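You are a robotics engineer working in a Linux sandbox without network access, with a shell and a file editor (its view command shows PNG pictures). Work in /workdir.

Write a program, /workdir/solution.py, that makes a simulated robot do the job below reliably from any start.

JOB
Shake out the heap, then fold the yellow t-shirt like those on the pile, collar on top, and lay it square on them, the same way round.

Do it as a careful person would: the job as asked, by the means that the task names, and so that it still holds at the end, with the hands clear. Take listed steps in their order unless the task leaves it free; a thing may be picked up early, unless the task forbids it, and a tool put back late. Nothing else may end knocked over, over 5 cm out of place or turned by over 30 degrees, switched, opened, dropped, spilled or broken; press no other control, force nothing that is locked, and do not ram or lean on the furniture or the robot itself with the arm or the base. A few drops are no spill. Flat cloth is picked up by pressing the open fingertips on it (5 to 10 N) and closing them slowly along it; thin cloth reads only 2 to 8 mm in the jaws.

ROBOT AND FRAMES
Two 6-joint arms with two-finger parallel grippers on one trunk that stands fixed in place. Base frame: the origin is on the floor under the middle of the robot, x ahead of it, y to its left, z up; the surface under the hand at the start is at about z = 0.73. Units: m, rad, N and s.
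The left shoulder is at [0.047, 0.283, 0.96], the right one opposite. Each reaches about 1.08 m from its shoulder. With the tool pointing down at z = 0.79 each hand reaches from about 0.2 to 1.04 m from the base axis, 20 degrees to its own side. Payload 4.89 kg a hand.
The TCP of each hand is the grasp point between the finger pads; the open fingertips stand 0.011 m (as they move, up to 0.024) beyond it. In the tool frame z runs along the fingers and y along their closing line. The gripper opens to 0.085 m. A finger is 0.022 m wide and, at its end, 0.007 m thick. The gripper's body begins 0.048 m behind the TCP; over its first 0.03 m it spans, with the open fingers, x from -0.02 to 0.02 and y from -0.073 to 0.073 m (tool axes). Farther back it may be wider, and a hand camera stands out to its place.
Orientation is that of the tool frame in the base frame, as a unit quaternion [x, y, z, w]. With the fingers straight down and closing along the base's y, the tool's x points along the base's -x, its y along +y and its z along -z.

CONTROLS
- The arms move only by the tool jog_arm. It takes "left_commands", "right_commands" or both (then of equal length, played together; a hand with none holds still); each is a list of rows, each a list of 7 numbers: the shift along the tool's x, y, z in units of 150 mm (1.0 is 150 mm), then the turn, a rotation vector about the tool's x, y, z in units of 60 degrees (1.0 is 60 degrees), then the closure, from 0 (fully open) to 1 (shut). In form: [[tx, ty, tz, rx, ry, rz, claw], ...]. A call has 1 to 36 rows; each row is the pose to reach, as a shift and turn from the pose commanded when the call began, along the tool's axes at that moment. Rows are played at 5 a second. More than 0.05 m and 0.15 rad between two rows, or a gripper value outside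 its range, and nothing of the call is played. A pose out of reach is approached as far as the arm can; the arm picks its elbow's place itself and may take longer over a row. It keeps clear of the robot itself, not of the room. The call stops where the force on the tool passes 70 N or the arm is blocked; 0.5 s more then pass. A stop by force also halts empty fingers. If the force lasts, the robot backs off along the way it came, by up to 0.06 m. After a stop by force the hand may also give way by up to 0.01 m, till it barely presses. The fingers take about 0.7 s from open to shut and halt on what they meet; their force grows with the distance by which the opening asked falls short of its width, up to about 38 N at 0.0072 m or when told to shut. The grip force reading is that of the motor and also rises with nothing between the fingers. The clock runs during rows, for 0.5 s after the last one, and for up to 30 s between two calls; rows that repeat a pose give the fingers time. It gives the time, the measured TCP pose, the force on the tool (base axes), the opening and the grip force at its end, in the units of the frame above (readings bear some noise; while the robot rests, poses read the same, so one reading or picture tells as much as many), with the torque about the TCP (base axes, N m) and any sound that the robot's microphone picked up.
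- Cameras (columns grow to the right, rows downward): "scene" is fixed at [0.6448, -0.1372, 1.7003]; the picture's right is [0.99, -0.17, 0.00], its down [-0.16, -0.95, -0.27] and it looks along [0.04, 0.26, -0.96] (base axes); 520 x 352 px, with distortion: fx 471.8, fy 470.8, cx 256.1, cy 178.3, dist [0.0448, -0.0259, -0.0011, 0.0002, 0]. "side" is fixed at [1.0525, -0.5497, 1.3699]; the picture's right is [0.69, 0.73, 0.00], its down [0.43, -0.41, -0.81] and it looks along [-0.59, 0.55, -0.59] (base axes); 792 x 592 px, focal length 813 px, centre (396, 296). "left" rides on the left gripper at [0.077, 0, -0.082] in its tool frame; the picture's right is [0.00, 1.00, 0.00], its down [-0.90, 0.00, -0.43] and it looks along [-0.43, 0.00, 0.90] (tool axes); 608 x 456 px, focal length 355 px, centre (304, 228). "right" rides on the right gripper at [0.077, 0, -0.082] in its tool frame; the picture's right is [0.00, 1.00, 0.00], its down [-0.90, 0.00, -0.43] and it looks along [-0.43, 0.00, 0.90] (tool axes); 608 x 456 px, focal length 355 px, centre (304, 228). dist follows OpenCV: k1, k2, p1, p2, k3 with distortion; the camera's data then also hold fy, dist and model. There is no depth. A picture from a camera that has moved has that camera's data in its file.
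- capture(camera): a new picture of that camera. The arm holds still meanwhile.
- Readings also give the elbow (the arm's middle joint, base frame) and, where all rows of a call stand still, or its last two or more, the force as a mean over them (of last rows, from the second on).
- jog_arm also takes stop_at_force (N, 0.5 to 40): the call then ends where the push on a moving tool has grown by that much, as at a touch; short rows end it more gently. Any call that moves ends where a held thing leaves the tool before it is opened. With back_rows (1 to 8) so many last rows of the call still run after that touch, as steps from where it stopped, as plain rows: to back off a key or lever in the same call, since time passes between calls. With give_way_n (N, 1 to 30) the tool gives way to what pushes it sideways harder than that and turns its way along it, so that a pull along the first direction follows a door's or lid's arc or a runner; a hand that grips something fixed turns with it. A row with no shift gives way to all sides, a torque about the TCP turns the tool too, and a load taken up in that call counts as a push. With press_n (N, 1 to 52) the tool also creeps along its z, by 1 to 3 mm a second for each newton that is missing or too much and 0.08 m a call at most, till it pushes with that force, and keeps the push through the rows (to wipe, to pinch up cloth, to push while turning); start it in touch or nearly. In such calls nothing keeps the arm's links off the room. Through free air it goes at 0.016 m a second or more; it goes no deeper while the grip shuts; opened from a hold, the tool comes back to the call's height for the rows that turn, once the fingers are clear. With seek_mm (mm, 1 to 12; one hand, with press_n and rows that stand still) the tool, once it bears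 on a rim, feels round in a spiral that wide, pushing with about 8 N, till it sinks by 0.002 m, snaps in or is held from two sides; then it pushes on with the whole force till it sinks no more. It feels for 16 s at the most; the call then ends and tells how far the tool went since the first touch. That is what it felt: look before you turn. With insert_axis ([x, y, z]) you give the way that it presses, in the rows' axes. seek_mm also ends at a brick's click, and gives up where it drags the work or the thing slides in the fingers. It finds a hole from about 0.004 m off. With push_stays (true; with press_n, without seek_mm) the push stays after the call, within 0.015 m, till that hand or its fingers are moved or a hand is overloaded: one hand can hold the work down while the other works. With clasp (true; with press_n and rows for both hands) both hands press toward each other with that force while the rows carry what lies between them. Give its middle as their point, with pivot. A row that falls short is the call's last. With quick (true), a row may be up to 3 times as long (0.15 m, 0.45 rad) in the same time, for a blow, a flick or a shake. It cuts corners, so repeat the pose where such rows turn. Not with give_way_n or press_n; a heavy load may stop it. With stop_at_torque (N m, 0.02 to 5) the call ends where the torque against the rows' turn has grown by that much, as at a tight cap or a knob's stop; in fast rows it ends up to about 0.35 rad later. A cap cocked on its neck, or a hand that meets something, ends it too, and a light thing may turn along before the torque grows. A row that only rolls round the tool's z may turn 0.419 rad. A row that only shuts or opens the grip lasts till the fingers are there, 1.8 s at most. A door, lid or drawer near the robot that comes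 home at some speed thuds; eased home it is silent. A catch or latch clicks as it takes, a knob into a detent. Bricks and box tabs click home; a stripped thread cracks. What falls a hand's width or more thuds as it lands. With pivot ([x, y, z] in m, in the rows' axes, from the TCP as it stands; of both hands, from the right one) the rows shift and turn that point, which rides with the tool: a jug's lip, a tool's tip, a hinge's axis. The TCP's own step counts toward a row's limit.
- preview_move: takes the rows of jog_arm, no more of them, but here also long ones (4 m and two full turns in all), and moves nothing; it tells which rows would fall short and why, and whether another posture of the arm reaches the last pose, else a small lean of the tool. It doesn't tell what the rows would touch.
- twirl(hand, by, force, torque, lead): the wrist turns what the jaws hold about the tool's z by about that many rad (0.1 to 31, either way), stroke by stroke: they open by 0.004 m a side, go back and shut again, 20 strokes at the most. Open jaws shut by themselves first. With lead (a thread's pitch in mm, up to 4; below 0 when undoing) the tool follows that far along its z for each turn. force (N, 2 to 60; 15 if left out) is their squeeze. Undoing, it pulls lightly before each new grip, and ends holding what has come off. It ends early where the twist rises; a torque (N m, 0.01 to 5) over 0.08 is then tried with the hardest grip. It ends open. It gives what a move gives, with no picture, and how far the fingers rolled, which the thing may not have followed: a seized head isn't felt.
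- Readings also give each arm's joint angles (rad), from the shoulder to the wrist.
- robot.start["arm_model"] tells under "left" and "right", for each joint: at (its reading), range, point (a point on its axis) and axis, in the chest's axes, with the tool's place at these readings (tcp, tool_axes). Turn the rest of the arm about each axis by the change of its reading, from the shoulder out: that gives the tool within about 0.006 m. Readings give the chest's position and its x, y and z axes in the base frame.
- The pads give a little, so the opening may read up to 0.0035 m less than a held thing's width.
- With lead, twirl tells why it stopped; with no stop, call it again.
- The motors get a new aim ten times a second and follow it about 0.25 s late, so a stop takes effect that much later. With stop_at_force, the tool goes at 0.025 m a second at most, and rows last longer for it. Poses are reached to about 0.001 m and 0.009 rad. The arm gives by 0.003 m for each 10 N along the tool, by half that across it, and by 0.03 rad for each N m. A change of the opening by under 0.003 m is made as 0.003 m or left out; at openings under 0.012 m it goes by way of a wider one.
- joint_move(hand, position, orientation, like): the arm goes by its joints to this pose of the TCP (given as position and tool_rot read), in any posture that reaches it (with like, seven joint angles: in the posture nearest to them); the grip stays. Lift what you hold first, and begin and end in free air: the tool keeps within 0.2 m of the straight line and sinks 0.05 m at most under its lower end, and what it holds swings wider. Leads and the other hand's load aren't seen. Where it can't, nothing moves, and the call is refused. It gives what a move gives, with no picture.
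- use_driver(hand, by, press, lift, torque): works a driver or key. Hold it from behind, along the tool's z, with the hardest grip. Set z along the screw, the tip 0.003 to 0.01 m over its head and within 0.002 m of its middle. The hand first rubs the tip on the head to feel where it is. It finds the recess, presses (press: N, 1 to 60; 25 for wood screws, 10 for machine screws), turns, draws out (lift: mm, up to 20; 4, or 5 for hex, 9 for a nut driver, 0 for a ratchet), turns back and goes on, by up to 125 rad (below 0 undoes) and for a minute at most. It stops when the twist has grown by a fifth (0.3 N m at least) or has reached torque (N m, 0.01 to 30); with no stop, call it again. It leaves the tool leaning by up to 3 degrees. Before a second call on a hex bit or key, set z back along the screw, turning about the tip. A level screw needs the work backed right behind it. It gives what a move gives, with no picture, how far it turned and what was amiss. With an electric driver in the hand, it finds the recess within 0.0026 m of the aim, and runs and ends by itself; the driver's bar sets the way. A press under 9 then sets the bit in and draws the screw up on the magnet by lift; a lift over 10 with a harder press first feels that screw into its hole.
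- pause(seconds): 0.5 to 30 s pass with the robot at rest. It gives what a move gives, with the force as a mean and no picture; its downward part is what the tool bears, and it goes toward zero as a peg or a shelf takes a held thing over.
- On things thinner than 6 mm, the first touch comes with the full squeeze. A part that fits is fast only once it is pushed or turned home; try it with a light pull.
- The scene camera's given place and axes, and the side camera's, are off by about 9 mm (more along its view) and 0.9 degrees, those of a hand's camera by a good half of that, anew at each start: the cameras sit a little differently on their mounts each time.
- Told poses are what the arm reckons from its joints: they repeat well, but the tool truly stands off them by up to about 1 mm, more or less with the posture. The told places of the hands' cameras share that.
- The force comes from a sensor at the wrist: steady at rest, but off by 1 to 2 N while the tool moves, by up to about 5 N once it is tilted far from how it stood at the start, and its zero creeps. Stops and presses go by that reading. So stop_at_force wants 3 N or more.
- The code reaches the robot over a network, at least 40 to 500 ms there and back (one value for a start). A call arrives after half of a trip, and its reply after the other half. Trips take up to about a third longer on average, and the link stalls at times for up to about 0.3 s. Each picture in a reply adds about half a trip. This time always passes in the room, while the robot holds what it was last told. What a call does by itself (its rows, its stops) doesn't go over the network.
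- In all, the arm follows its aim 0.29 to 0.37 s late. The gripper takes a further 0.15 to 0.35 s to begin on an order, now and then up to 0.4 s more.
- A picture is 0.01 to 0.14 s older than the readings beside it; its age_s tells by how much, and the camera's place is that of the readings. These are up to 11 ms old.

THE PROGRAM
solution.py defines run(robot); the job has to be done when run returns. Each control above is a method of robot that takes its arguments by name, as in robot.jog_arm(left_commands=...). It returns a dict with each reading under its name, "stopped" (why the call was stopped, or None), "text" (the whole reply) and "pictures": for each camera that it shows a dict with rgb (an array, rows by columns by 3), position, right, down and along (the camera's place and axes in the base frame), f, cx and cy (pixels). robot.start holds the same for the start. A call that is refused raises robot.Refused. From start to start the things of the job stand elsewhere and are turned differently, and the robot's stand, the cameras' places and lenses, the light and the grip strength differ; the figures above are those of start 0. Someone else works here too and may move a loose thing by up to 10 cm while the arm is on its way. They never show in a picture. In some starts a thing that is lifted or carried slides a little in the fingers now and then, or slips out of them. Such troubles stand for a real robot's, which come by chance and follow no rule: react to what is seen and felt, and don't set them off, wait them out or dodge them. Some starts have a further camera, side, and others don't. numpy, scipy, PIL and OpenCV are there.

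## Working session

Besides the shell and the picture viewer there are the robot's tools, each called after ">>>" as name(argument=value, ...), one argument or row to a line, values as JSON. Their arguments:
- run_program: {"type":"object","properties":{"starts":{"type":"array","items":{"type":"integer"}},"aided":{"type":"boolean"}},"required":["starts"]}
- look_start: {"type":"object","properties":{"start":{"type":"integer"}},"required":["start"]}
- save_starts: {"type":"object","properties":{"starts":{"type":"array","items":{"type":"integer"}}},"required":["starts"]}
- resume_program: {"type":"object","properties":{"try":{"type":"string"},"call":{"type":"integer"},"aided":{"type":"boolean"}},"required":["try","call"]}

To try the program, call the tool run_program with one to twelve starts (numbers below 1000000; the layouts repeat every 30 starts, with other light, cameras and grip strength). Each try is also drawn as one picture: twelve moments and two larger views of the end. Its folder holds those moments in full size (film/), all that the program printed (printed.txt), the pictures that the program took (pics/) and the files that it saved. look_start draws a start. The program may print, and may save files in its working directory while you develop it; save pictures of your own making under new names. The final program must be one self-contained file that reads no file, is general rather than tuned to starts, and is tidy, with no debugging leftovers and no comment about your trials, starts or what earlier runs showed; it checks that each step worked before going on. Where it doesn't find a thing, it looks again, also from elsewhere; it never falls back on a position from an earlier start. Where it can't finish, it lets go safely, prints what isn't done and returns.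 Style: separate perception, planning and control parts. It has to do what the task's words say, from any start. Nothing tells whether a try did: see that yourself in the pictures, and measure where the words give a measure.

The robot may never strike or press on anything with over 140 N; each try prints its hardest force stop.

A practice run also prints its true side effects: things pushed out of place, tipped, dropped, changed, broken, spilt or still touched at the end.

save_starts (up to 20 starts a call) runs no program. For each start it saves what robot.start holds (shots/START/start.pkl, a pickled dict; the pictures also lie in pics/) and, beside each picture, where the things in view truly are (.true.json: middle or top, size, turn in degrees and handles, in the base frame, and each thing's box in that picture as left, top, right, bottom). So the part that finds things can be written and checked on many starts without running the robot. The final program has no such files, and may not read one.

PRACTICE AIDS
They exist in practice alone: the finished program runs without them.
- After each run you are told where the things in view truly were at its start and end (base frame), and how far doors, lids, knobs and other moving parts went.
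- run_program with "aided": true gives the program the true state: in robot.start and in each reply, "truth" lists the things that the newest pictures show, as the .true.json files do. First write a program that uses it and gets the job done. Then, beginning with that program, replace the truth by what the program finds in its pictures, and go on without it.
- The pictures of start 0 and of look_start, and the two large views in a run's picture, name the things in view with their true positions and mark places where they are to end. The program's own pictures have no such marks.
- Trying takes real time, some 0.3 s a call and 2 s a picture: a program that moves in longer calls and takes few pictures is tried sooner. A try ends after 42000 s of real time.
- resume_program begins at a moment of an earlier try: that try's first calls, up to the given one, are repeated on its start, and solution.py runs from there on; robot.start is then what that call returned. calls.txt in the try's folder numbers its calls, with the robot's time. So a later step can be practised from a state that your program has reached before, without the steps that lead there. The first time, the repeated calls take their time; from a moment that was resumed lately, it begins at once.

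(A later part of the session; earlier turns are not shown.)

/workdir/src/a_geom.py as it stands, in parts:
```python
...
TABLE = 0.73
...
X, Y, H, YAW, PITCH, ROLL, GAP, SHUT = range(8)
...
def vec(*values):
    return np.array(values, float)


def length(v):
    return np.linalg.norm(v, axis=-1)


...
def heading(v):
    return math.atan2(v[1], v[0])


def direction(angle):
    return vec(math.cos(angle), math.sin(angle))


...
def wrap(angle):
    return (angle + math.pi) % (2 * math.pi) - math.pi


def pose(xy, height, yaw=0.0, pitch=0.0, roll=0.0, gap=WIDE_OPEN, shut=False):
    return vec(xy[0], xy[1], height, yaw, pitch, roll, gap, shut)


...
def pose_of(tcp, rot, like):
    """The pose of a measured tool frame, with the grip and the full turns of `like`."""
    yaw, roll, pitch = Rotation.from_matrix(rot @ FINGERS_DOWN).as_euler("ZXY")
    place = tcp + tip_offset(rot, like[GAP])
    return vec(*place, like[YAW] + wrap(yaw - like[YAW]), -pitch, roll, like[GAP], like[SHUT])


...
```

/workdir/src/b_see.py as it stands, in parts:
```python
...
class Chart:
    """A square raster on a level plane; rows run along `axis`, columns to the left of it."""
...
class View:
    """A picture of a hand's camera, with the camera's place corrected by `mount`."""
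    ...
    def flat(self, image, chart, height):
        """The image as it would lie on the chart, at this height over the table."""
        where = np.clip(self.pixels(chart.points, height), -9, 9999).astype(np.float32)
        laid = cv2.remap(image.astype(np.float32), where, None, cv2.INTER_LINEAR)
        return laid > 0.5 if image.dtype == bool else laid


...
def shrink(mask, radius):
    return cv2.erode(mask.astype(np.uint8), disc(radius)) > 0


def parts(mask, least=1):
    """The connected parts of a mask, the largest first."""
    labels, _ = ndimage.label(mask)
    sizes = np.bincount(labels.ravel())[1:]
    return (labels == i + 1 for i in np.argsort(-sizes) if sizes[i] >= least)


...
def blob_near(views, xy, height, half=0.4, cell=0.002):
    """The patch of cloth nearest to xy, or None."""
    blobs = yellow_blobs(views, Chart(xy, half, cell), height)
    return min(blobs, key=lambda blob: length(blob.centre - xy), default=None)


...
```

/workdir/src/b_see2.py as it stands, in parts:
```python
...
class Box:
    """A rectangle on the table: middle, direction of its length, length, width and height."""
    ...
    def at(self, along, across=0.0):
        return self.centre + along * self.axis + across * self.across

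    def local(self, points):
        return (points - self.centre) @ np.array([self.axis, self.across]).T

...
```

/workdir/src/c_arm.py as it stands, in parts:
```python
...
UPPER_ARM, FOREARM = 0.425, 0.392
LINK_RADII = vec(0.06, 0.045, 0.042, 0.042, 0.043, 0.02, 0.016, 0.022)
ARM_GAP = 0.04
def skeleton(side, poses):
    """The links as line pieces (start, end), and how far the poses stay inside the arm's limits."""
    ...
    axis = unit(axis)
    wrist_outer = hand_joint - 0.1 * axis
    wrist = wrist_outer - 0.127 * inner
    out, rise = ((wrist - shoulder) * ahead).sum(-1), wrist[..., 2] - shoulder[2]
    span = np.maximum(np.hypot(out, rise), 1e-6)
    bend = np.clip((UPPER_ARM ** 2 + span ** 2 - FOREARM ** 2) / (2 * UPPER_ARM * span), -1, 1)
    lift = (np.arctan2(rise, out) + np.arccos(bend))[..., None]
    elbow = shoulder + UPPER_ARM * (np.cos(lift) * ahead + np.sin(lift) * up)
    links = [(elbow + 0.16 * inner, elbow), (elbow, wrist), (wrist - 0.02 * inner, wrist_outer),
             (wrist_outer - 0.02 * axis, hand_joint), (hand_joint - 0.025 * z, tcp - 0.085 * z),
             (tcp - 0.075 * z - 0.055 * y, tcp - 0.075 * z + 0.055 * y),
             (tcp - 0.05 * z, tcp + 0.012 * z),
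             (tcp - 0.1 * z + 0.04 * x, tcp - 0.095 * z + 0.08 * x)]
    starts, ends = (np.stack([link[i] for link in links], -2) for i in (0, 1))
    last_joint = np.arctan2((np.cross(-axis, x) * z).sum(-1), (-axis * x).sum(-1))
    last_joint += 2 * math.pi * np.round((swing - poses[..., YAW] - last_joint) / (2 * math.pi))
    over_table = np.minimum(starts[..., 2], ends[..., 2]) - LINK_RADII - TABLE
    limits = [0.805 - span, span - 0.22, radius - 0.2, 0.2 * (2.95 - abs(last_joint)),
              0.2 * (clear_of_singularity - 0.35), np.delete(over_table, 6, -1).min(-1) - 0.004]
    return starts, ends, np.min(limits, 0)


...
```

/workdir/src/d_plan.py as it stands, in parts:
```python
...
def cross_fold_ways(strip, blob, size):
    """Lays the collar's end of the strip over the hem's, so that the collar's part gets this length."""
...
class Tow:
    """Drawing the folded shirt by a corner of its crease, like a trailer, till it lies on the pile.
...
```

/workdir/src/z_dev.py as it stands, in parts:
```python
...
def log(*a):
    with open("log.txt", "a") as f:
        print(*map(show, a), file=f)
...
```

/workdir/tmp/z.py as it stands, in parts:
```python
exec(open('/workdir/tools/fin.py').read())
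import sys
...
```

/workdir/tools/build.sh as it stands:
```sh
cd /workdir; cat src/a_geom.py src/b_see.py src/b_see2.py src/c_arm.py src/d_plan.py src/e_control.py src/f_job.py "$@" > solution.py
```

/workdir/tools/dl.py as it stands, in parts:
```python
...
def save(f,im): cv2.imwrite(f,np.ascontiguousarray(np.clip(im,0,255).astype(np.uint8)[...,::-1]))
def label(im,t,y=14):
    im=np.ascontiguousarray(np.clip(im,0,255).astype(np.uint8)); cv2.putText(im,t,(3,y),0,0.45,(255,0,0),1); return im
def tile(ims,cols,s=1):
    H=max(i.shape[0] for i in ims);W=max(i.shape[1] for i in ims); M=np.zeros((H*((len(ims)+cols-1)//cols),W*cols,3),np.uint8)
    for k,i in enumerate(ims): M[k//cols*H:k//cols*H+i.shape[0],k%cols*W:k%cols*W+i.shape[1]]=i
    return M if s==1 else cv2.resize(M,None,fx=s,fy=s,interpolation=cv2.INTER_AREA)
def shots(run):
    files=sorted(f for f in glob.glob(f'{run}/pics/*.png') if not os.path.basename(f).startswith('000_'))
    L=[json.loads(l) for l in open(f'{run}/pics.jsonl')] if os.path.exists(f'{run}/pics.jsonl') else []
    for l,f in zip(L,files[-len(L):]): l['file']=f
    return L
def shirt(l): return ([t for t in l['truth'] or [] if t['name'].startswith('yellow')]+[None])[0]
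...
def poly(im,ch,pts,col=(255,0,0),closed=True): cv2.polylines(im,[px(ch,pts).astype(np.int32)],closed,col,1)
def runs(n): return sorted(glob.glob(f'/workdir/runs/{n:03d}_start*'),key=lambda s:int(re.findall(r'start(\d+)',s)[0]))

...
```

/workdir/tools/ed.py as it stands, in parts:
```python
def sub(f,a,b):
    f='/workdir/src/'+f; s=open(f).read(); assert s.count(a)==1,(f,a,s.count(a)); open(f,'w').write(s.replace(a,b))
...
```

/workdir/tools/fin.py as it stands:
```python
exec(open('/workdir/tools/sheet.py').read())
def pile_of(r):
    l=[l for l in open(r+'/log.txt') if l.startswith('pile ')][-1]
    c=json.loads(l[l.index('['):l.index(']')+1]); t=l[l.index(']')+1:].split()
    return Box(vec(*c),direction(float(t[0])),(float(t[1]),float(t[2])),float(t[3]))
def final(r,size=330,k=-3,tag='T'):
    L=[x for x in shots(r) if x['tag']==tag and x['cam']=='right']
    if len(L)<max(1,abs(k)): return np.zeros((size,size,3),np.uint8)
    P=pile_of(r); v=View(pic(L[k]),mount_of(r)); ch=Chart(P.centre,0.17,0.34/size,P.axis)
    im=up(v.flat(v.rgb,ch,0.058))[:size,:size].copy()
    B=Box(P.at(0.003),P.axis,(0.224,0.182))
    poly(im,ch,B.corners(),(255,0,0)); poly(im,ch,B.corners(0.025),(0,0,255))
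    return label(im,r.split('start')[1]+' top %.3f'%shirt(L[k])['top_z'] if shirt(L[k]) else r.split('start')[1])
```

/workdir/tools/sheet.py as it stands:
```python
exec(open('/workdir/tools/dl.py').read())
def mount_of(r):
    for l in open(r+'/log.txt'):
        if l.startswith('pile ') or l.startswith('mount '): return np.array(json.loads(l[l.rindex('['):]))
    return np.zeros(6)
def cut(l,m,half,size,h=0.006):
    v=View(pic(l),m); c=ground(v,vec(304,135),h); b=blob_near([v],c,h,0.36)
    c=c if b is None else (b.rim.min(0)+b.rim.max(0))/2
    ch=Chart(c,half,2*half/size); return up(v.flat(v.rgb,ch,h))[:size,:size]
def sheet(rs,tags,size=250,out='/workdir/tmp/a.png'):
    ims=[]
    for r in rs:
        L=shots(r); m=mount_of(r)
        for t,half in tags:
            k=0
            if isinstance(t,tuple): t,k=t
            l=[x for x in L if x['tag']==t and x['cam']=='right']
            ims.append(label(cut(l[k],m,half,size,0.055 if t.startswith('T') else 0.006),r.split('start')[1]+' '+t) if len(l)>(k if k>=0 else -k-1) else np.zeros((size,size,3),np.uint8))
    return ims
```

View /workdir/tmp/a.png

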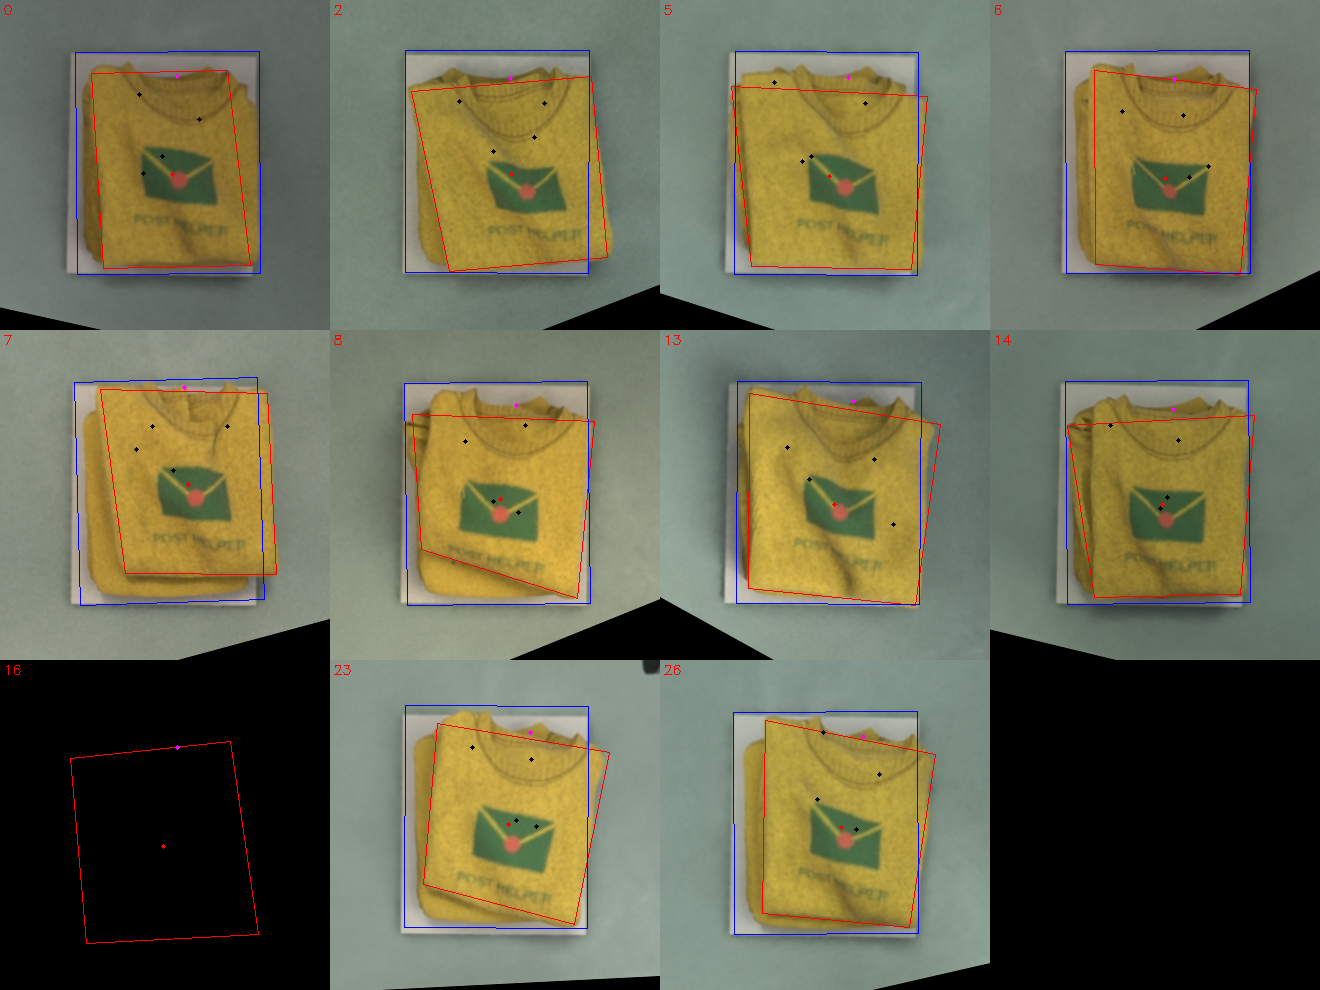

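```bash
cd /workdir && cat > tmp/g.py <<'E'
exec(open('/workdir/tools/fin.py').read())
names='upper fore w1 w2 hand knuck fing cam'.split()
def gaps(l,r):
    L,R=skeleton('left',l),skeleton('right',r)
    G=np.zeros((8,8))
    for i in range(8):
        for j in range(8):
            s=np.linspace(0,1,30)[:,None]
            a=L[0][i]+s*(L[1][i]-L[0][i]); b=R[0][j]+s*(R[1][j]-R[0][j])
            G[i,j]=length(a[:,None]-b).min()-LINK_RADII[i]-LINK_RADII[j]
    o=np.dstack(np.unravel_index(np.argsort(G.ravel()),G.shape))[0][:4]
    return [(names[i],names[j],round(G[i,j],3)) for i,j in o], L[2].round(3),R[2].round(3)
print(gaps(vec(0.437, -0.432, 0.088, -0.289, 0.561, 0,0.035,0),vec(0.564, -0.509, 0.092, -0.241, -0.289, 0,0.035,0)))
for r in runs(14):
    for l in open(r+'/log.txt'):
        if ' X ' in l and 'rows' in l:
            p={m[0]:vec(*json.loads(m[1]),0.035,0) for m in re.findall(r' ([lr])(\[[^\]]*\])',l)}
            print(r.split('start')[1],p['l'][:5],p['r'][:5],*gaps(p['l'],p['r'])[0][:2]); break
E
python3 tmp/g.py | sed 's/np.float64//g'; grep -rh "would meet" runs/*/log.txt | cut -c1-330 | head -20
cat > tmp/v5.py <<'E'
exec(open('/workdir/tools/fin.py').read())
ims=[]
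for r in runs(14):
    L=shots(r); m=mount_of(r)
    F=[x for x in L if x['tag']=='F2'][-1]; X=[x for x in L if x['tag']=='X']
    if not X: continue
    l=[l for l in open(r+'/log.txt') if l.startswith('strip ')][-1]
    c=json.loads(l[l.index('['):l.index(']')+1]); t=l[l.index(']')+1:].split()
    S=Box(vec(*c),direction(float(t[0])),(float(t[1]),float(t[2])))
    v=View(pic(F),m); b=blob_near([v],S.centre,0.006); w=cross_fold_ways(S,b,pile_of(r).length)
    size=330; ch=Chart(S.at(-0.13),0.15,0.3/size,-S.axis)
    v2=View(pic(X[-1]),m); im=up(v2.flat(v2.rgb,ch,0.02))[:size,:size].copy()
    poly(im,ch,b.rim,(255,0,0))
    for way in w: dot(im,ch,way[13][:2],(0,0,255))
    ims.append(label(im,r.split('start')[1]+' '+open(r+'/log.txt').readline()[8:].replace("'",'')))
save('/workdir/tmp/a.png',tile(ims,4))
E
python3 tmp/v5.py
```

```text
([('hand', 'cam', (0.104)), ('knuck', 'cam', (0.12)), ('fing', 'cam', (0.125)), ('fing', 'fing', (0.125))], (0.059), (0.13))
0 [ 0.503 -0.349  0.075 -0.424  0.301] [ 0.632 -0.37   0.075  0.176 -0.298] ('hand', 'cam', (0.063)) ('hand', 'w2', (0.083))
2 [ 0.512 -0.411  0.075 -0.134  0.451] [ 0.657 -0.439  0.074 -0.132 -0.296] ('hand', 'cam', (0.092)) ('hand', 'fore', (0.1))
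5 [ 0.519 -0.425  0.074 -0.442  0.452] [ 0.66  -0.452  0.075  0.162 -0.302] ('hand', 'cam', (0.092)) ('hand', 'fore', (0.107))
6 [ 0.474 -0.358  0.075 -0.231  0.299] [ 0.603 -0.392  0.075 -0.229 -0.295] ('hand', 'cam', (0.062)) ('knuck', 'cam', (0.085))
7 [ 0.603 -0.155  0.075  0.374 -0.302] [ 0.466 -0.162  0.076 -0.223  0.299] ('cam', 'hand', (0.069)) ('cam', 'knuck', (0.092))
8 [ 0.553 -0.298  0.074 -0.018  0.301] [ 0.686 -0.301  0.075 -0.01  -0.299] ('hand', 'cam', (0.063)) ('hand', 'fore', (0.08))
13 [ 0.494 -0.276  0.074  0.005  0.301] [ 0.642 -0.279  0.075  0.006 -0.301] ('hand', 'cam', (0.078)) ('hand', 'fore', (0.099))
14 [ 0.511 -0.293  0.075  0.     0.45 ] [ 0.639 -0.288  0.075 -0.    -0.301] ('hand', 'cam', (0.074)) ('knuck', 'cam', (0.095))
16 [ 0.445 -0.431  0.075 -0.619  0.298] [ 0.592 -0.487  0.075 -0.018 -0.299] ('hand', 'cam', (0.089)) ('hand', 'fore', (0.107))
18 [ 0.437 -0.423  0.09  -0.288  0.561] [ 0.564 -0.506  0.096 -0.241 -0.289] ('hand', 'cam', (0.108)) ('knuck', 'cam', (0.122))
23 [ 0.659 -0.237  0.074  0.004 -0.006] [ 0.53  -0.238  0.075  0.004  0.597] ('cam', 'hand', (0.047)) ('cam', 'fing', (0.066))
26 [ 0.459 -0.389  0.075 -0.245  0.297] [ 0.592 -0.427  0.075 -0.248 -0.304] ('hand', 'cam', (0.068)) ('knuck', 'cam', (0.091))
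#28 t=82.8 away 11 rows 45s l p[0.54  0.013 0.857] f[-0.2 -0.2 -0.5] o0.0253 left hand out of reach, approached as far as the arm can: row 3 (row 3: the arm would meet the other arm; short by 0.025 m and 0.0 rad)
#30 t=85.5 down 15 rows 7s r p[ 0.576 -0.036  1.17 ] f[-0.6 -0.2  0.3] o0.0357 right hand out of reach, approached as far as the arm can: row 1 (row 1: the arm would meet the other arm; short by 0.032 m and 0.14 rad)
#31 t=86.9 close 12 rows 6s r p[ 0.585 -0.051  1.124] f[0.4 0.5 0.1] o0.0177 right hand out of reach, approached as far as the arm can: row 2 (row 2: the arm would meet the other arm; short by 0.033 m and 0.122 rad)
#32 t=88.7 fold 16 rows 8s r p[ 0.589 -0.057  1.107] f[-0.3  0.   0.2] o0.0000 right hand out of reach, approached as far as the arm can: row 1 (row 1: the arm would meet the other arm; short by 0.016 m and 0.052 rad)
#21 t=62.1 away 12 rows 26s l p[0.716 0.116 0.886] f[-0.3 -1.1  0.8] o0.0348 left hand out of reach, approached as far as the arm can: row 5 (row 5: the arm would meet the other arm; short by 0.033 m and 0.07 rad)
#23 t=63.3 down 11 rows 3s l p[0.716 0.116 0.886] f[-0.4 -1.2  0.6] o0.0348 left hand out of reach, approached as far as the arm can: row 1 (row 1: the arm would meet the other arm; short by 0.037 m and 0.14 rad)
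#24 t=65.0 close 8 rows 4s l p[0.716 0.116 0.886] f[-0.3 -1.   0.7] o0.0176 left hand out of reach, approached as far as the arm can: row 1 (row 1: the arm would meet the other arm; short by 0.041 m and 0.14 rad)
#25 t=66.7 fold 18 rows 4s l p[0.716 0.116 0.886] f[-0.4 -1.4  0.8] o0.0000 left hand out of reach, approached as far as the arm can: row 1 (row 1: the arm would meet the other arm; short by 0.033 m and 0.105 rad)
#27 t=69.2 away 12 rows 3s l p[0.716 0.116 0.886] f[ 0.  -1.2  0.8] o0.0248 left hand out of reach, approached as far as the arm can: row 1 (row 1: the arm would meet the other arm; short by 0.035 m and 0.0 rad)
#29 t=71.2 down 15 rows 5s r p[0.571 0.055 1.174] f[-13.3  13.8   7.5] o0.0388 right hand out of reach, approached as far as the arm can: row 1 (row 1: the arm would meet the other arm; short by 0.033 m and 0.14 rad) the left forearm leant on something, up to 19 N
#31 t=73.2 fold 21 rows 5s r p[0.56  0.042 1.151] f[-8.4 -5.7  3. ] o0.0000 hardest press of base, trunk or arm so far: 57 N right hand out of reach, approached as far as the arm can: row 1 (row 1: the arm would meet the other arm; short by 0.03 m and 0.105 rad) stopped in row 1 (left hand): the arm was blocked (forearm on the o
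#46 t=121.7 X 20 rows 13s l[0.437, -0.423, 0.09, -0.288, 0.561, -0.0] f[-0.0, 1.0, 1.0] o0.0360 r[0.564, -0.506, 0.096, -0.241, -0.289, -0.001] f[0.0, 1.0, -1.0] o0.0372 left hand out of reach, approached as far as the arm can: row 19 (row 19: the arm would meet the other arm; short by 0.023 m and 0.017 rad) right hand out of re
#47 t=123.3 X 2 rows 5s l[0.437, -0.432, 0.088, -0.289, 0.561, -0.002] f[0.0, 1.0, 2.0] o0.0360 r[0.564, -0.509, 0.092, -0.241, -0.289, -0.001] f[0.0, 0.0, -1.0] o0.0340 left hand out of reach, approached as far as the arm can: row 1 (row 1: the arm would meet the other arm; short by 0.023 m and 0.017 rad) right hand out of reac
#48 t=124.0 X 2 rows 3s l[0.437, -0.432, 0.088, -0.289, 0.561, -0.002] f[1.0, 1.0, 2.0] o0.0360 r[0.564, -0.509, 0.092, -0.241, -0.289, -0.001] f[-0.0, 0.0, -1.0] o0.0340 left hand out of reach, approached as far as the arm can: row 1 (row 1: the arm would meet the other arm; short by 0.025 m and 0.017 rad) right hand out of rea
```

View /workdir/tmp/a.png

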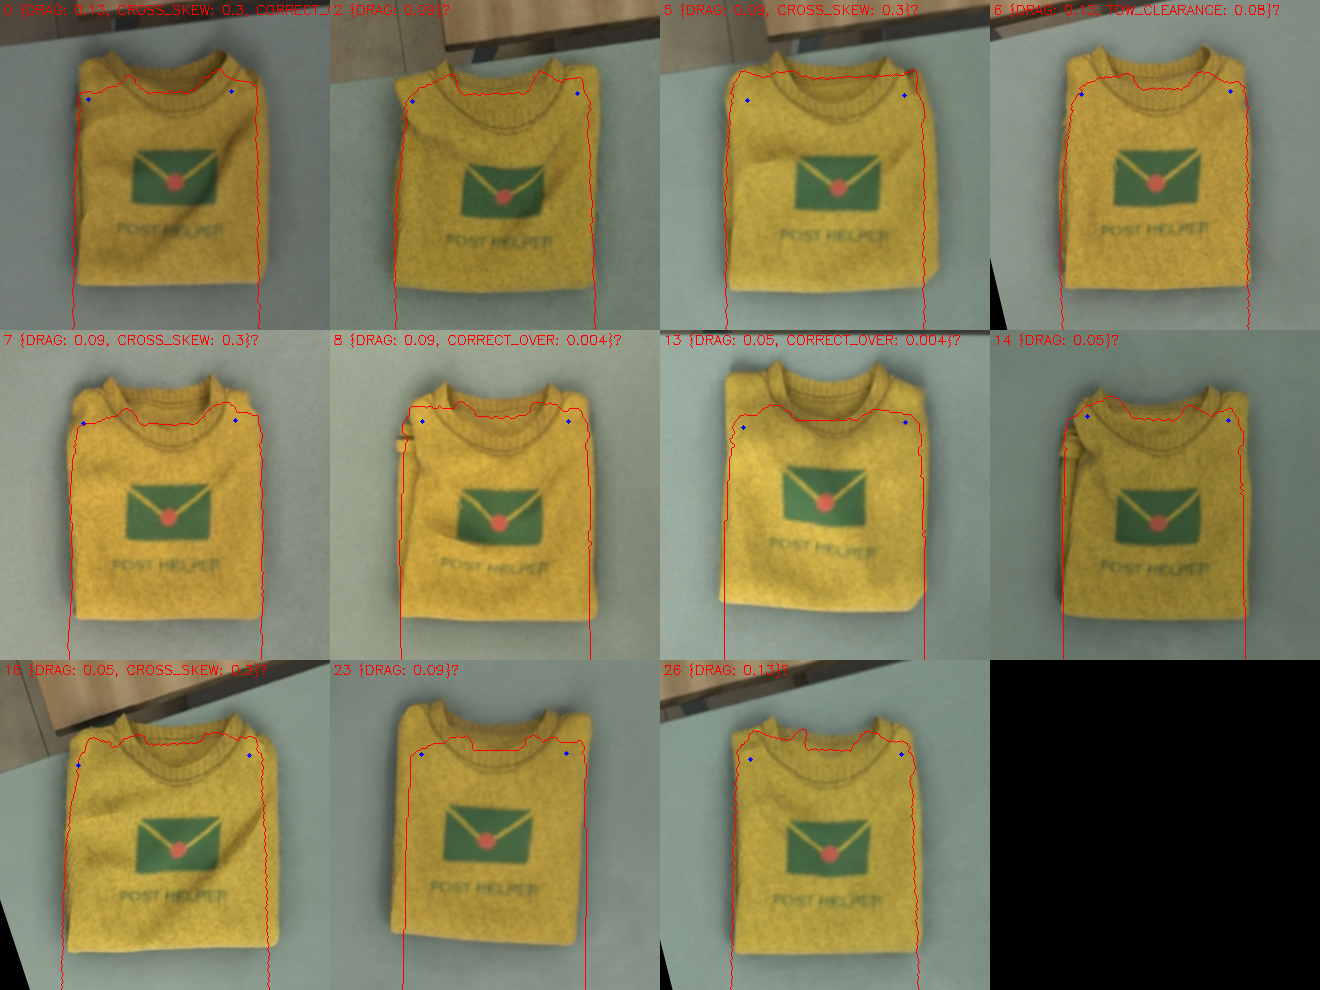

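```bash
cd /workdir && cat tools/ed.py; python3 - <<'E'
import sys; sys.path.insert(0,'tools')
from ed import *
sub('src/c_arm.py',"LINK_RADII = vec(0.06, 0.045,","LINK_RADII = vec(0.06, 0.06, 0.045,")
sub('src/c_arm.py',"""    links = [(elbow + 0.16 * inner, elbow), (elbow, wrist), (wrist - 0.02 * inner, wrist_outer),
             (wrist_outer""","""    links = [(shoulder + 0.138 * inner, elbow + 0.138 * inner), (elbow + 0.16 * inner, elbow),
             (elbow, wrist), (wrist - 0.02 * inner, wrist_outer),
             (wrist_outer""")
sub('src/c_arm.py',"np.delete(over_table, 6, -1)","np.delete(over_table, -2, -1)")
E
sed -i "s/names='upper fore/names='upper elbow fore/; s/zeros((8,8))/zeros((9,9))/; s/range(8)/range(9)/g" tmp/g.py; python3 tmp/g.py | sed 's/np.float64//g'; sed -n 44,50p runs/014_start18/calls.txt | cut -c1-300
```

```text
def sub(f,a,b):
    f='/workdir/src/'+f; s=open(f).read(); assert s.count(a)==1,(f,a,s.count(a)); open(f,'w').write(s.replace(a,b))
def between(f,a,b,new):
    f='/workdir/src/'+f; s=open(f).read(); i=s.index(a); j=s.index(b,i+1) if b else len(s); open(f,'w').write(s[:i]+new+s[j:])
44 116.8 s jog_arm
45 116.9 s capture
46 121.7 s jog_arm
47 123.3 s jog_arm
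48 124.0 s jog_armTraceback (most recent call last):
  File "<stdin>", line 3, in <module>
  File "/workdir/tools/ed.py", line 2, in sub
    f='/workdir/src/'+f; s=open(f).read(); assert s.count(a)==1,(f,a,s.count(a)); open(f,'w').write(s.replace(a,b))
                           ~~~~^^^
FileNotFoundError: [Errno 2] No such file or directory: '/workdir/src/src/c_arm.py'
Traceback (most recent call last):
  File "/workdir/tmp/g.py", line 13, in <module>
    print(gaps(vec(0.437, -0.432, 0.088, -0.289, 0.561, 0,0.035,0),vec(0.564, -0.509, 0.092, -0.241, -0.289, 0,0.035,0)))
          ~~~~^^^^^^^^^^^^^^^^^^^^^^^^^^^^^^^^^^^^^^^^^^^^^^^^^^^^^^^^^^^^^^^^^^^^^^^^^^^^^^^^^^^^^^^^^^^^^^^^^^^^^^^^^^
  File "/workdir/tmp/g.py", line 9, in gaps
    a=L[0][i]+s*(L[1][i]-L[0][i]); b=R[0][j]+s*(R[1][j]-R[0][j])
                                     ~~~~^^^
IndexError: index 8 is out of bounds for axis 0 with size 8
```

```bash
cd /workdir && cp -r src src014 && python3 - <<'E'
import sys; sys.path.insert(0,'tools')
from ed import *
sub('c_arm.py',"LINK_RADII = vec(0.06, 0.045,","LINK_RADII = vec(0.06, 0.06, 0.045,")
sub('c_arm.py',"""    links = [(elbow + 0.16 * inner, elbow), (elbow, wrist), (wrist - 0.02 * inner, wrist_outer),
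             (wrist_outer""","""    links = [(shoulder + 0.138 * inner, elbow + 0.138 * inner), (elbow + 0.16 * inner, elbow),
             (elbow, wrist), (wrist - 0.02 * inner, wrist_outer),
             (wrist_outer""")
sub('c_arm.py',"np.delete(over_table, 6, -1)","np.delete(over_table, -2, -1)")
E
python3 tmp/g.py | sed 's/np.float64//g'; python3 - <<'E'
import pickle,glob
f=sorted(glob.glob('/workdir/shots/*/start.pkl'))[0]
d=pickle.load(open(f,'rb'))
print(f); 
for s in ('left','right'):
    m=d['arm_model'][s]
    print(s, m)
E
```

```text
([('w2', 'upper', (0.013)), ('w1', 'upper', (0.016)), ('hand', 'upper', (0.036)), ('hand', 'cam', (0.104))], (0.059), (0.13))
0 [ 0.503 -0.349  0.075 -0.424  0.301] [ 0.632 -0.37   0.075  0.176 -0.298] ('hand', 'cam', (0.063)) ('hand', 'w2', (0.083))
2 [ 0.512 -0.411  0.075 -0.134  0.451] [ 0.657 -0.439  0.074 -0.132 -0.296] ('w2', 'upper', (0.073)) ('w1', 'upper', (0.077))
5 [ 0.519 -0.425  0.074 -0.442  0.452] [ 0.66  -0.452  0.075  0.162 -0.302] ('hand', 'cam', (0.092)) ('w2', 'upper', (0.094))
6 [ 0.474 -0.358  0.075 -0.231  0.299] [ 0.603 -0.392  0.075 -0.229 -0.295] ('hand', 'cam', (0.062)) ('knuck', 'cam', (0.085))
7 [ 0.603 -0.155  0.075  0.374 -0.302] [ 0.466 -0.162  0.076 -0.223  0.299] ('cam', 'hand', (0.069)) ('cam', 'knuck', (0.092))
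8 [ 0.553 -0.298  0.074 -0.018  0.301] [ 0.686 -0.301  0.075 -0.01  -0.299] ('hand', 'cam', (0.063)) ('hand', 'fore', (0.08))
13 [ 0.494 -0.276  0.074  0.005  0.301] [ 0.642 -0.279  0.075  0.006 -0.301] ('hand', 'cam', (0.078)) ('hand', 'fore', (0.099))
14 [ 0.511 -0.293  0.075  0.     0.45 ] [ 0.639 -0.288  0.075 -0.    -0.301] ('hand', 'cam', (0.074)) ('knuck', 'cam', (0.095))
16 [ 0.445 -0.431  0.075 -0.619  0.298] [ 0.592 -0.487  0.075 -0.018 -0.299] ('w2', 'upper', (0.065)) ('w1', 'upper', (0.07))
18 [ 0.437 -0.423  0.09  -0.288  0.561] [ 0.564 -0.506  0.096 -0.241 -0.289] ('w2', 'upper', (0.014)) ('w1', 'upper', (0.017))
23 [ 0.659 -0.237  0.074  0.004 -0.006] [ 0.53  -0.238  0.075  0.004  0.597] ('cam', 'hand', (0.047)) ('cam', 'fing', (0.066))
26 [ 0.459 -0.389  0.075 -0.245  0.297] [ 0.592 -0.427  0.075 -0.248 -0.304] ('hand', 'cam', (0.068)) ('w2', 'upper', (0.071))
/workdir/shots/0/start.pkl
left {'at': [0.0939, 0.12409, 0.0, 1.80118, 1.92527, 1.57062, 0.0946], 'range': [[-2.96706, 2.96706], [-1.65806, 1.95477], [0.0, 0.0], [0.03491, 2.86234], [-1.15192, 4.76475], [-2.96706, 2.96706], [-3.05433, 3.05433]], 'point': [[0.06, 0.42, 0.0], [0.0471, 0.2826, 0.0], [0.0471, 0.2826, 0.0], [0.1117, 0.4081, 0.4217], [0.4777, 0.3736, 0.2857], [0.4658, 0.2472, 0.2857], [0.5654, 0.2378, 0.1857]], 'axis': [[0.0, 0.0, -1.0], [0.0937, 0.9956, 0.0], [0.0, 0.0, 0.0], [0.0937, 0.9956, 0.0], [-0.0937, -0.9956, 0.0], [0.9956, -0.0937, 0.0001], [-0.0001, 0.0002, 1.0]], 'slides': [False, False, False, False, False, False, False], 'tcp': [0.5654, 0.2378, 0.0436], 'tool_axes': [[-1.0, -0.0008, -0.0001], [-0.0008, 1.0, -0.0002], [0.0001, -0.0002, -1.0]]}
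right {'at': [-0.10071, 0.06877, 0.0, 1.65597, 1.72473, 1.56992, -0.10088], 'range': [[-2.96706, 2.96706], [-1.65806, 1.95477], [0.0, 0.0], [0.03491, 2.86234], [-1.15192, 4.76475], [-2.96706, 2.96706], [-3.05433, 3.05433]], 'point': [[0.06, -0.42, 0.0], [0.0739, -0.2827, 0.0], [0.0739, -0.2827, 0.0], [0.0898, -0.416, 0.424], [0.4752, -0.4549, 0.3639], [0.4879, -0.3286, 0.3639], [0.5874, -0.3385, 0.2639]], 'axis': [[0.0, 0.0, 1.0], [0.1005, 0.9949, 0.0], [0.0, 0.0, 0.0], [0.1005, 0.9949, 0.0], [-0.1005, -0.9949, 0.0], [-0.9949, 0.1005, 0.0001], [0.0, 0.0009, -1.0]], 'slides': [False, False, False, False, False, False, False], 'tcp': [0.5874, -0.3384, 0.1218], 'tool_axes': [[-1.0, -0.0001, 0.0], [-0.0001, 1.0, 0.0009], [0.0, 0.0009, -1.0]]}
```

```bash
cd /workdir && cat > tools/towfit.py <<'E'
exec(open('/workdir/tools/fin.py').read())
def box_of(l,h=0):
    c=json.loads(l[l.index('['):l.index(']')+1]); t=l[l.index(']')+1:].split()
    return Box(vec(*c),direction(float(t[0])),(float(t[1]),float(t[2])),h)
def true_box(l):
    s=shirt(l); return np.array(s['corners'])[:,:2], vec(*s['centre'][:2])
def ordered(C,B):
    loc=B.local(C); return C[[ (loc@vec(a,b)).argmax() for a,b in ((1,1),(1,-1),(-1,-1),(-1,1))]]
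def quad_angles(C):
    side=heading(C[0]+C[1]-C[2]-C[3]); crease=heading(C[3]-C[2])-math.pi/2; top=heading(C[0]-C[1])-math.pi/2; diag=heading(C[0]-C[2])
    return side,crease,top,diag
E
cat > tmp/f.py <<'E'
exec(open('/workdir/tools/towfit.py').read())
for r in runs(14):
    lines=open(r+'/log.txt').read().split('\n'); P=pile_of(r); m=mount_of(r)
    pl=[l for l in lines if l.startswith('packet ')]
    if not pl: continue
    K=box_of(pl[0]); dot_=vec(*json.loads(pl[0][pl[0].rindex('['):pl[0].rindex(']')+1]))
    L=shots(r); T=[x for x in L if x['tag']=='T'][1:4]
    tow=Tow(K,P,-1); to_dot=dot_-tow.spot; out=[]
    for l in T:
        v=View(pic(l),m); p=pose_of(np.array(l['tcp']),Rotation.from_quat(l['rot']).as_matrix(),pose((0,0),0,-2,gap=0.035))
        grip=p[:3]+vec(0,0,TABLE); exp=p[YAW]+math.pi+heading(to_dot)-heading(-tow.spot); res=[]
        for d in parts(v.red,20):
            ray,off=v.ray(vec(*ndimage.center_of_mass(d))[::-1]),grip-v.position
            dep=ray@off+math.sqrt(max(0,(ray@off)**2-off@off+length(to_dot)**2))
            res.append((round(math.degrees(wrap(heading(dep*ray-off)-exp))),int(d.sum()),round((dep*ray-off)[2],3)))
        out.append([x for x in res if abs(x[0])<35])
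    C,c=true_box([x for x in L if x['tag']=='L'][0]); C0,c0=true_box([x for x in L if x['tag']=='K'][0])
    a=np.degrees(wrap(np.array(quad_angles(ordered(C,P)))-heading(P.axis))); a0=np.degrees(wrap(np.array(quad_angles(ordered(C0,K)))-heading(K.axis)))
    print(r.split('start')[1].rjust(2),'plan %.0f'%math.degrees(wrap(heading(tow.outcome.axis)-heading(P.axis))),'got',(a-a0).round(0),'dc',(1000*(P.local(c)-K.local(c0))).round(0),tow.steering[-5:].round(1),str(out).replace('np.float64',''))
E
python3 tmp/f.py
```

```text
 0 plan -0 got [5. 2. 2. 1.] dc [-1. -7.] [-0.7 -0.7 -0.5 -0.2  0.2] [[], [], [(2, 160, (-0.004))]]
 2 plan 11 got [ 7.  2. -1.  3.] dc [ -6. -17.] [-0.7 -0.7 -0.7 -0.7 -0.7] [[], [], [(-8, 49, (0.001))]]
 5 plan 0 got [ 2. -3. -2.  2.] dc [-6. -6.] [-0.7 -0.7 -0.6 -0.2  0.2] [[], [], [(1, 74, (-0.004))]]
 6 plan -0 got [-2. -5. -6. -4.] dc [-6. -8.] [-0.7 -0.7 -0.7 -0.6  0.1] [[], [], []]
 7 plan 11 got [ 3.  1. -4.  2.] dc [ 18. -23.] [-0.7 -0.7 -0.7 -0.7 -0.4] [[], [], [(-14, 127, (-0.004))]]
 8 plan 0 got [ -1. -18.  -5.   1.] dc [ 4. -4.] [-0.7 -0.7 -0.7 -0.7 -0. ] [[], [], [(-8, 229, (0.008))]]
13 plan -0 got [-4. -7. -7. -4.] dc [ 1. -8.] [-0.4 -0.3 -0.1  0.1  0.2] [[], [], [(-2, 88, (-0.007))]]
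14 plan -0 got [5. 2. 1. 9.] dc [-4. -5.] [-0.7 -0.6 -0.3  0.   0.3] [[], [], [(5, 171, (-0.014))]]
16 plan 0 got [7. 3. 5. 3.] dc [-16.   0.] [-0.6 -0.7 -0.5 -0.2  0.2] [[], [], [(5, 41, (-0.021))]]
23 plan 1 got [ -4. -12.  -8.  -2.] dc [  1. -15.] [-0.7 -0.7 -0.7 -0.7 -0.4] [[], [], [(-14, 207, (-0.007))]]
26 plan 0 got [ -4.  -5. -10.  -4.] dc [  3. -17.] [-0.7 -0.7 -0.7 -0.7 -0. ] [[], [], []]
```

```bash
cd /workdir && cat > tmp/f2.py <<'E'
exec(open('/workdir/tools/towfit.py').read())
ims=[]
for r in runs(14):
    L=shots(r); out=[]
    for l in [x for x in L if x['tag']=='T'][1:4]+[x for x in L if x['tag']=='L'][:1]:
        v=View(pic(l)); R,G,B=np.moveaxis(v.rgb,-1,0)
        q=(G+4)/R; q[R<50]=9; q[260:]=9 if l['tag']=='T' else q[260:]
        if l['tag']=='T': q[:,:220]=9
        y=np.percentile(((G+4)/R)[shrink(v.yellow,3)],[0.1,50])
        out.append('%.2f n%d/%d/%d y%.2f/%.2f'%(q.min(),(q<0.62).sum(),(q<0.68).sum(),(q<0.83*y[1]).sum(),*y))
    print(r.split('start')[1].rjust(2),' | '.join(out))
E
python3 tmp/f2.py
```

```text
 0 0.68 n0/2/15 y0.82/0.84 | 0.70 n0/0/0 y0.81/0.84 | 0.58 n160/246/278 y0.81/0.84 | 0.48 n123/151/158 y0.82/0.84
 2 0.70 n0/0/13 y0.84/0.87 | 0.65 n0/43/90 y0.83/0.88 | 0.60 n49/219/279 y0.83/0.88 | 0.51 n99/129/145 y0.84/0.88
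 5 0.66 n0/16/70 y0.85/0.89 | 0.68 n0/2/53 y0.86/0.89 | 0.61 n74/233/309 y0.85/0.89 | 0.51 n112/133/155 y0.86/0.89
 6 0.81 n0/0/0 y0.82/0.85 | 0.69 n0/0/20 y0.82/0.85 | 0.64 n0/75/115 y0.82/0.85 | 0.50 n79/100/105 y0.82/0.85
 7 0.67 n0/8/23 y0.80/0.83 | 0.61 n19/143/152 y0.80/0.83 | 0.59 n127/258/277 y0.80/0.83 | 0.48 n145/168/172 y0.79/0.83
 8 0.66 n0/21/33 y0.81/0.84 | 0.65 n0/45/64 y0.80/0.84 | 0.57 n229/329/347 y0.80/0.84 | 0.49 n132/157/159 y0.80/0.83
13 0.64 n0/95/159 y0.86/0.89 | 0.65 n0/62/119 y0.84/0.88 | 0.61 n88/232/302 y0.85/0.88 | 0.51 n106/126/145 y0.85/0.88
14 0.64 n0/91/156 y0.87/0.89 | 0.68 n0/3/75 y0.87/0.89 | 0.59 n171/293/371 y0.87/0.90 | 0.52 n90/110/127 y0.86/0.89
16 0.65 n0/52/105 y0.85/0.88 | 0.68 n0/0/55 y0.85/0.88 | 0.61 n41/249/323 y0.85/0.89 | 0.62 n0/19/32 y0.86/0.88
18 
23 0.67 n0/30/85 y0.84/0.87 | 0.63 n0/156/207 y0.84/0.87 | 0.60 n207/364/425 y0.84/0.87 | 0.52 n110/143/156 y0.85/0.87
26 0.66 n0/54/154 y0.87/0.91 | 0.67 n0/11/114 y0.88/0.90 | 0.62 n0/211/313 y0.88/0.91 | 0.53 n99/127/152 y0.87/0.90
```

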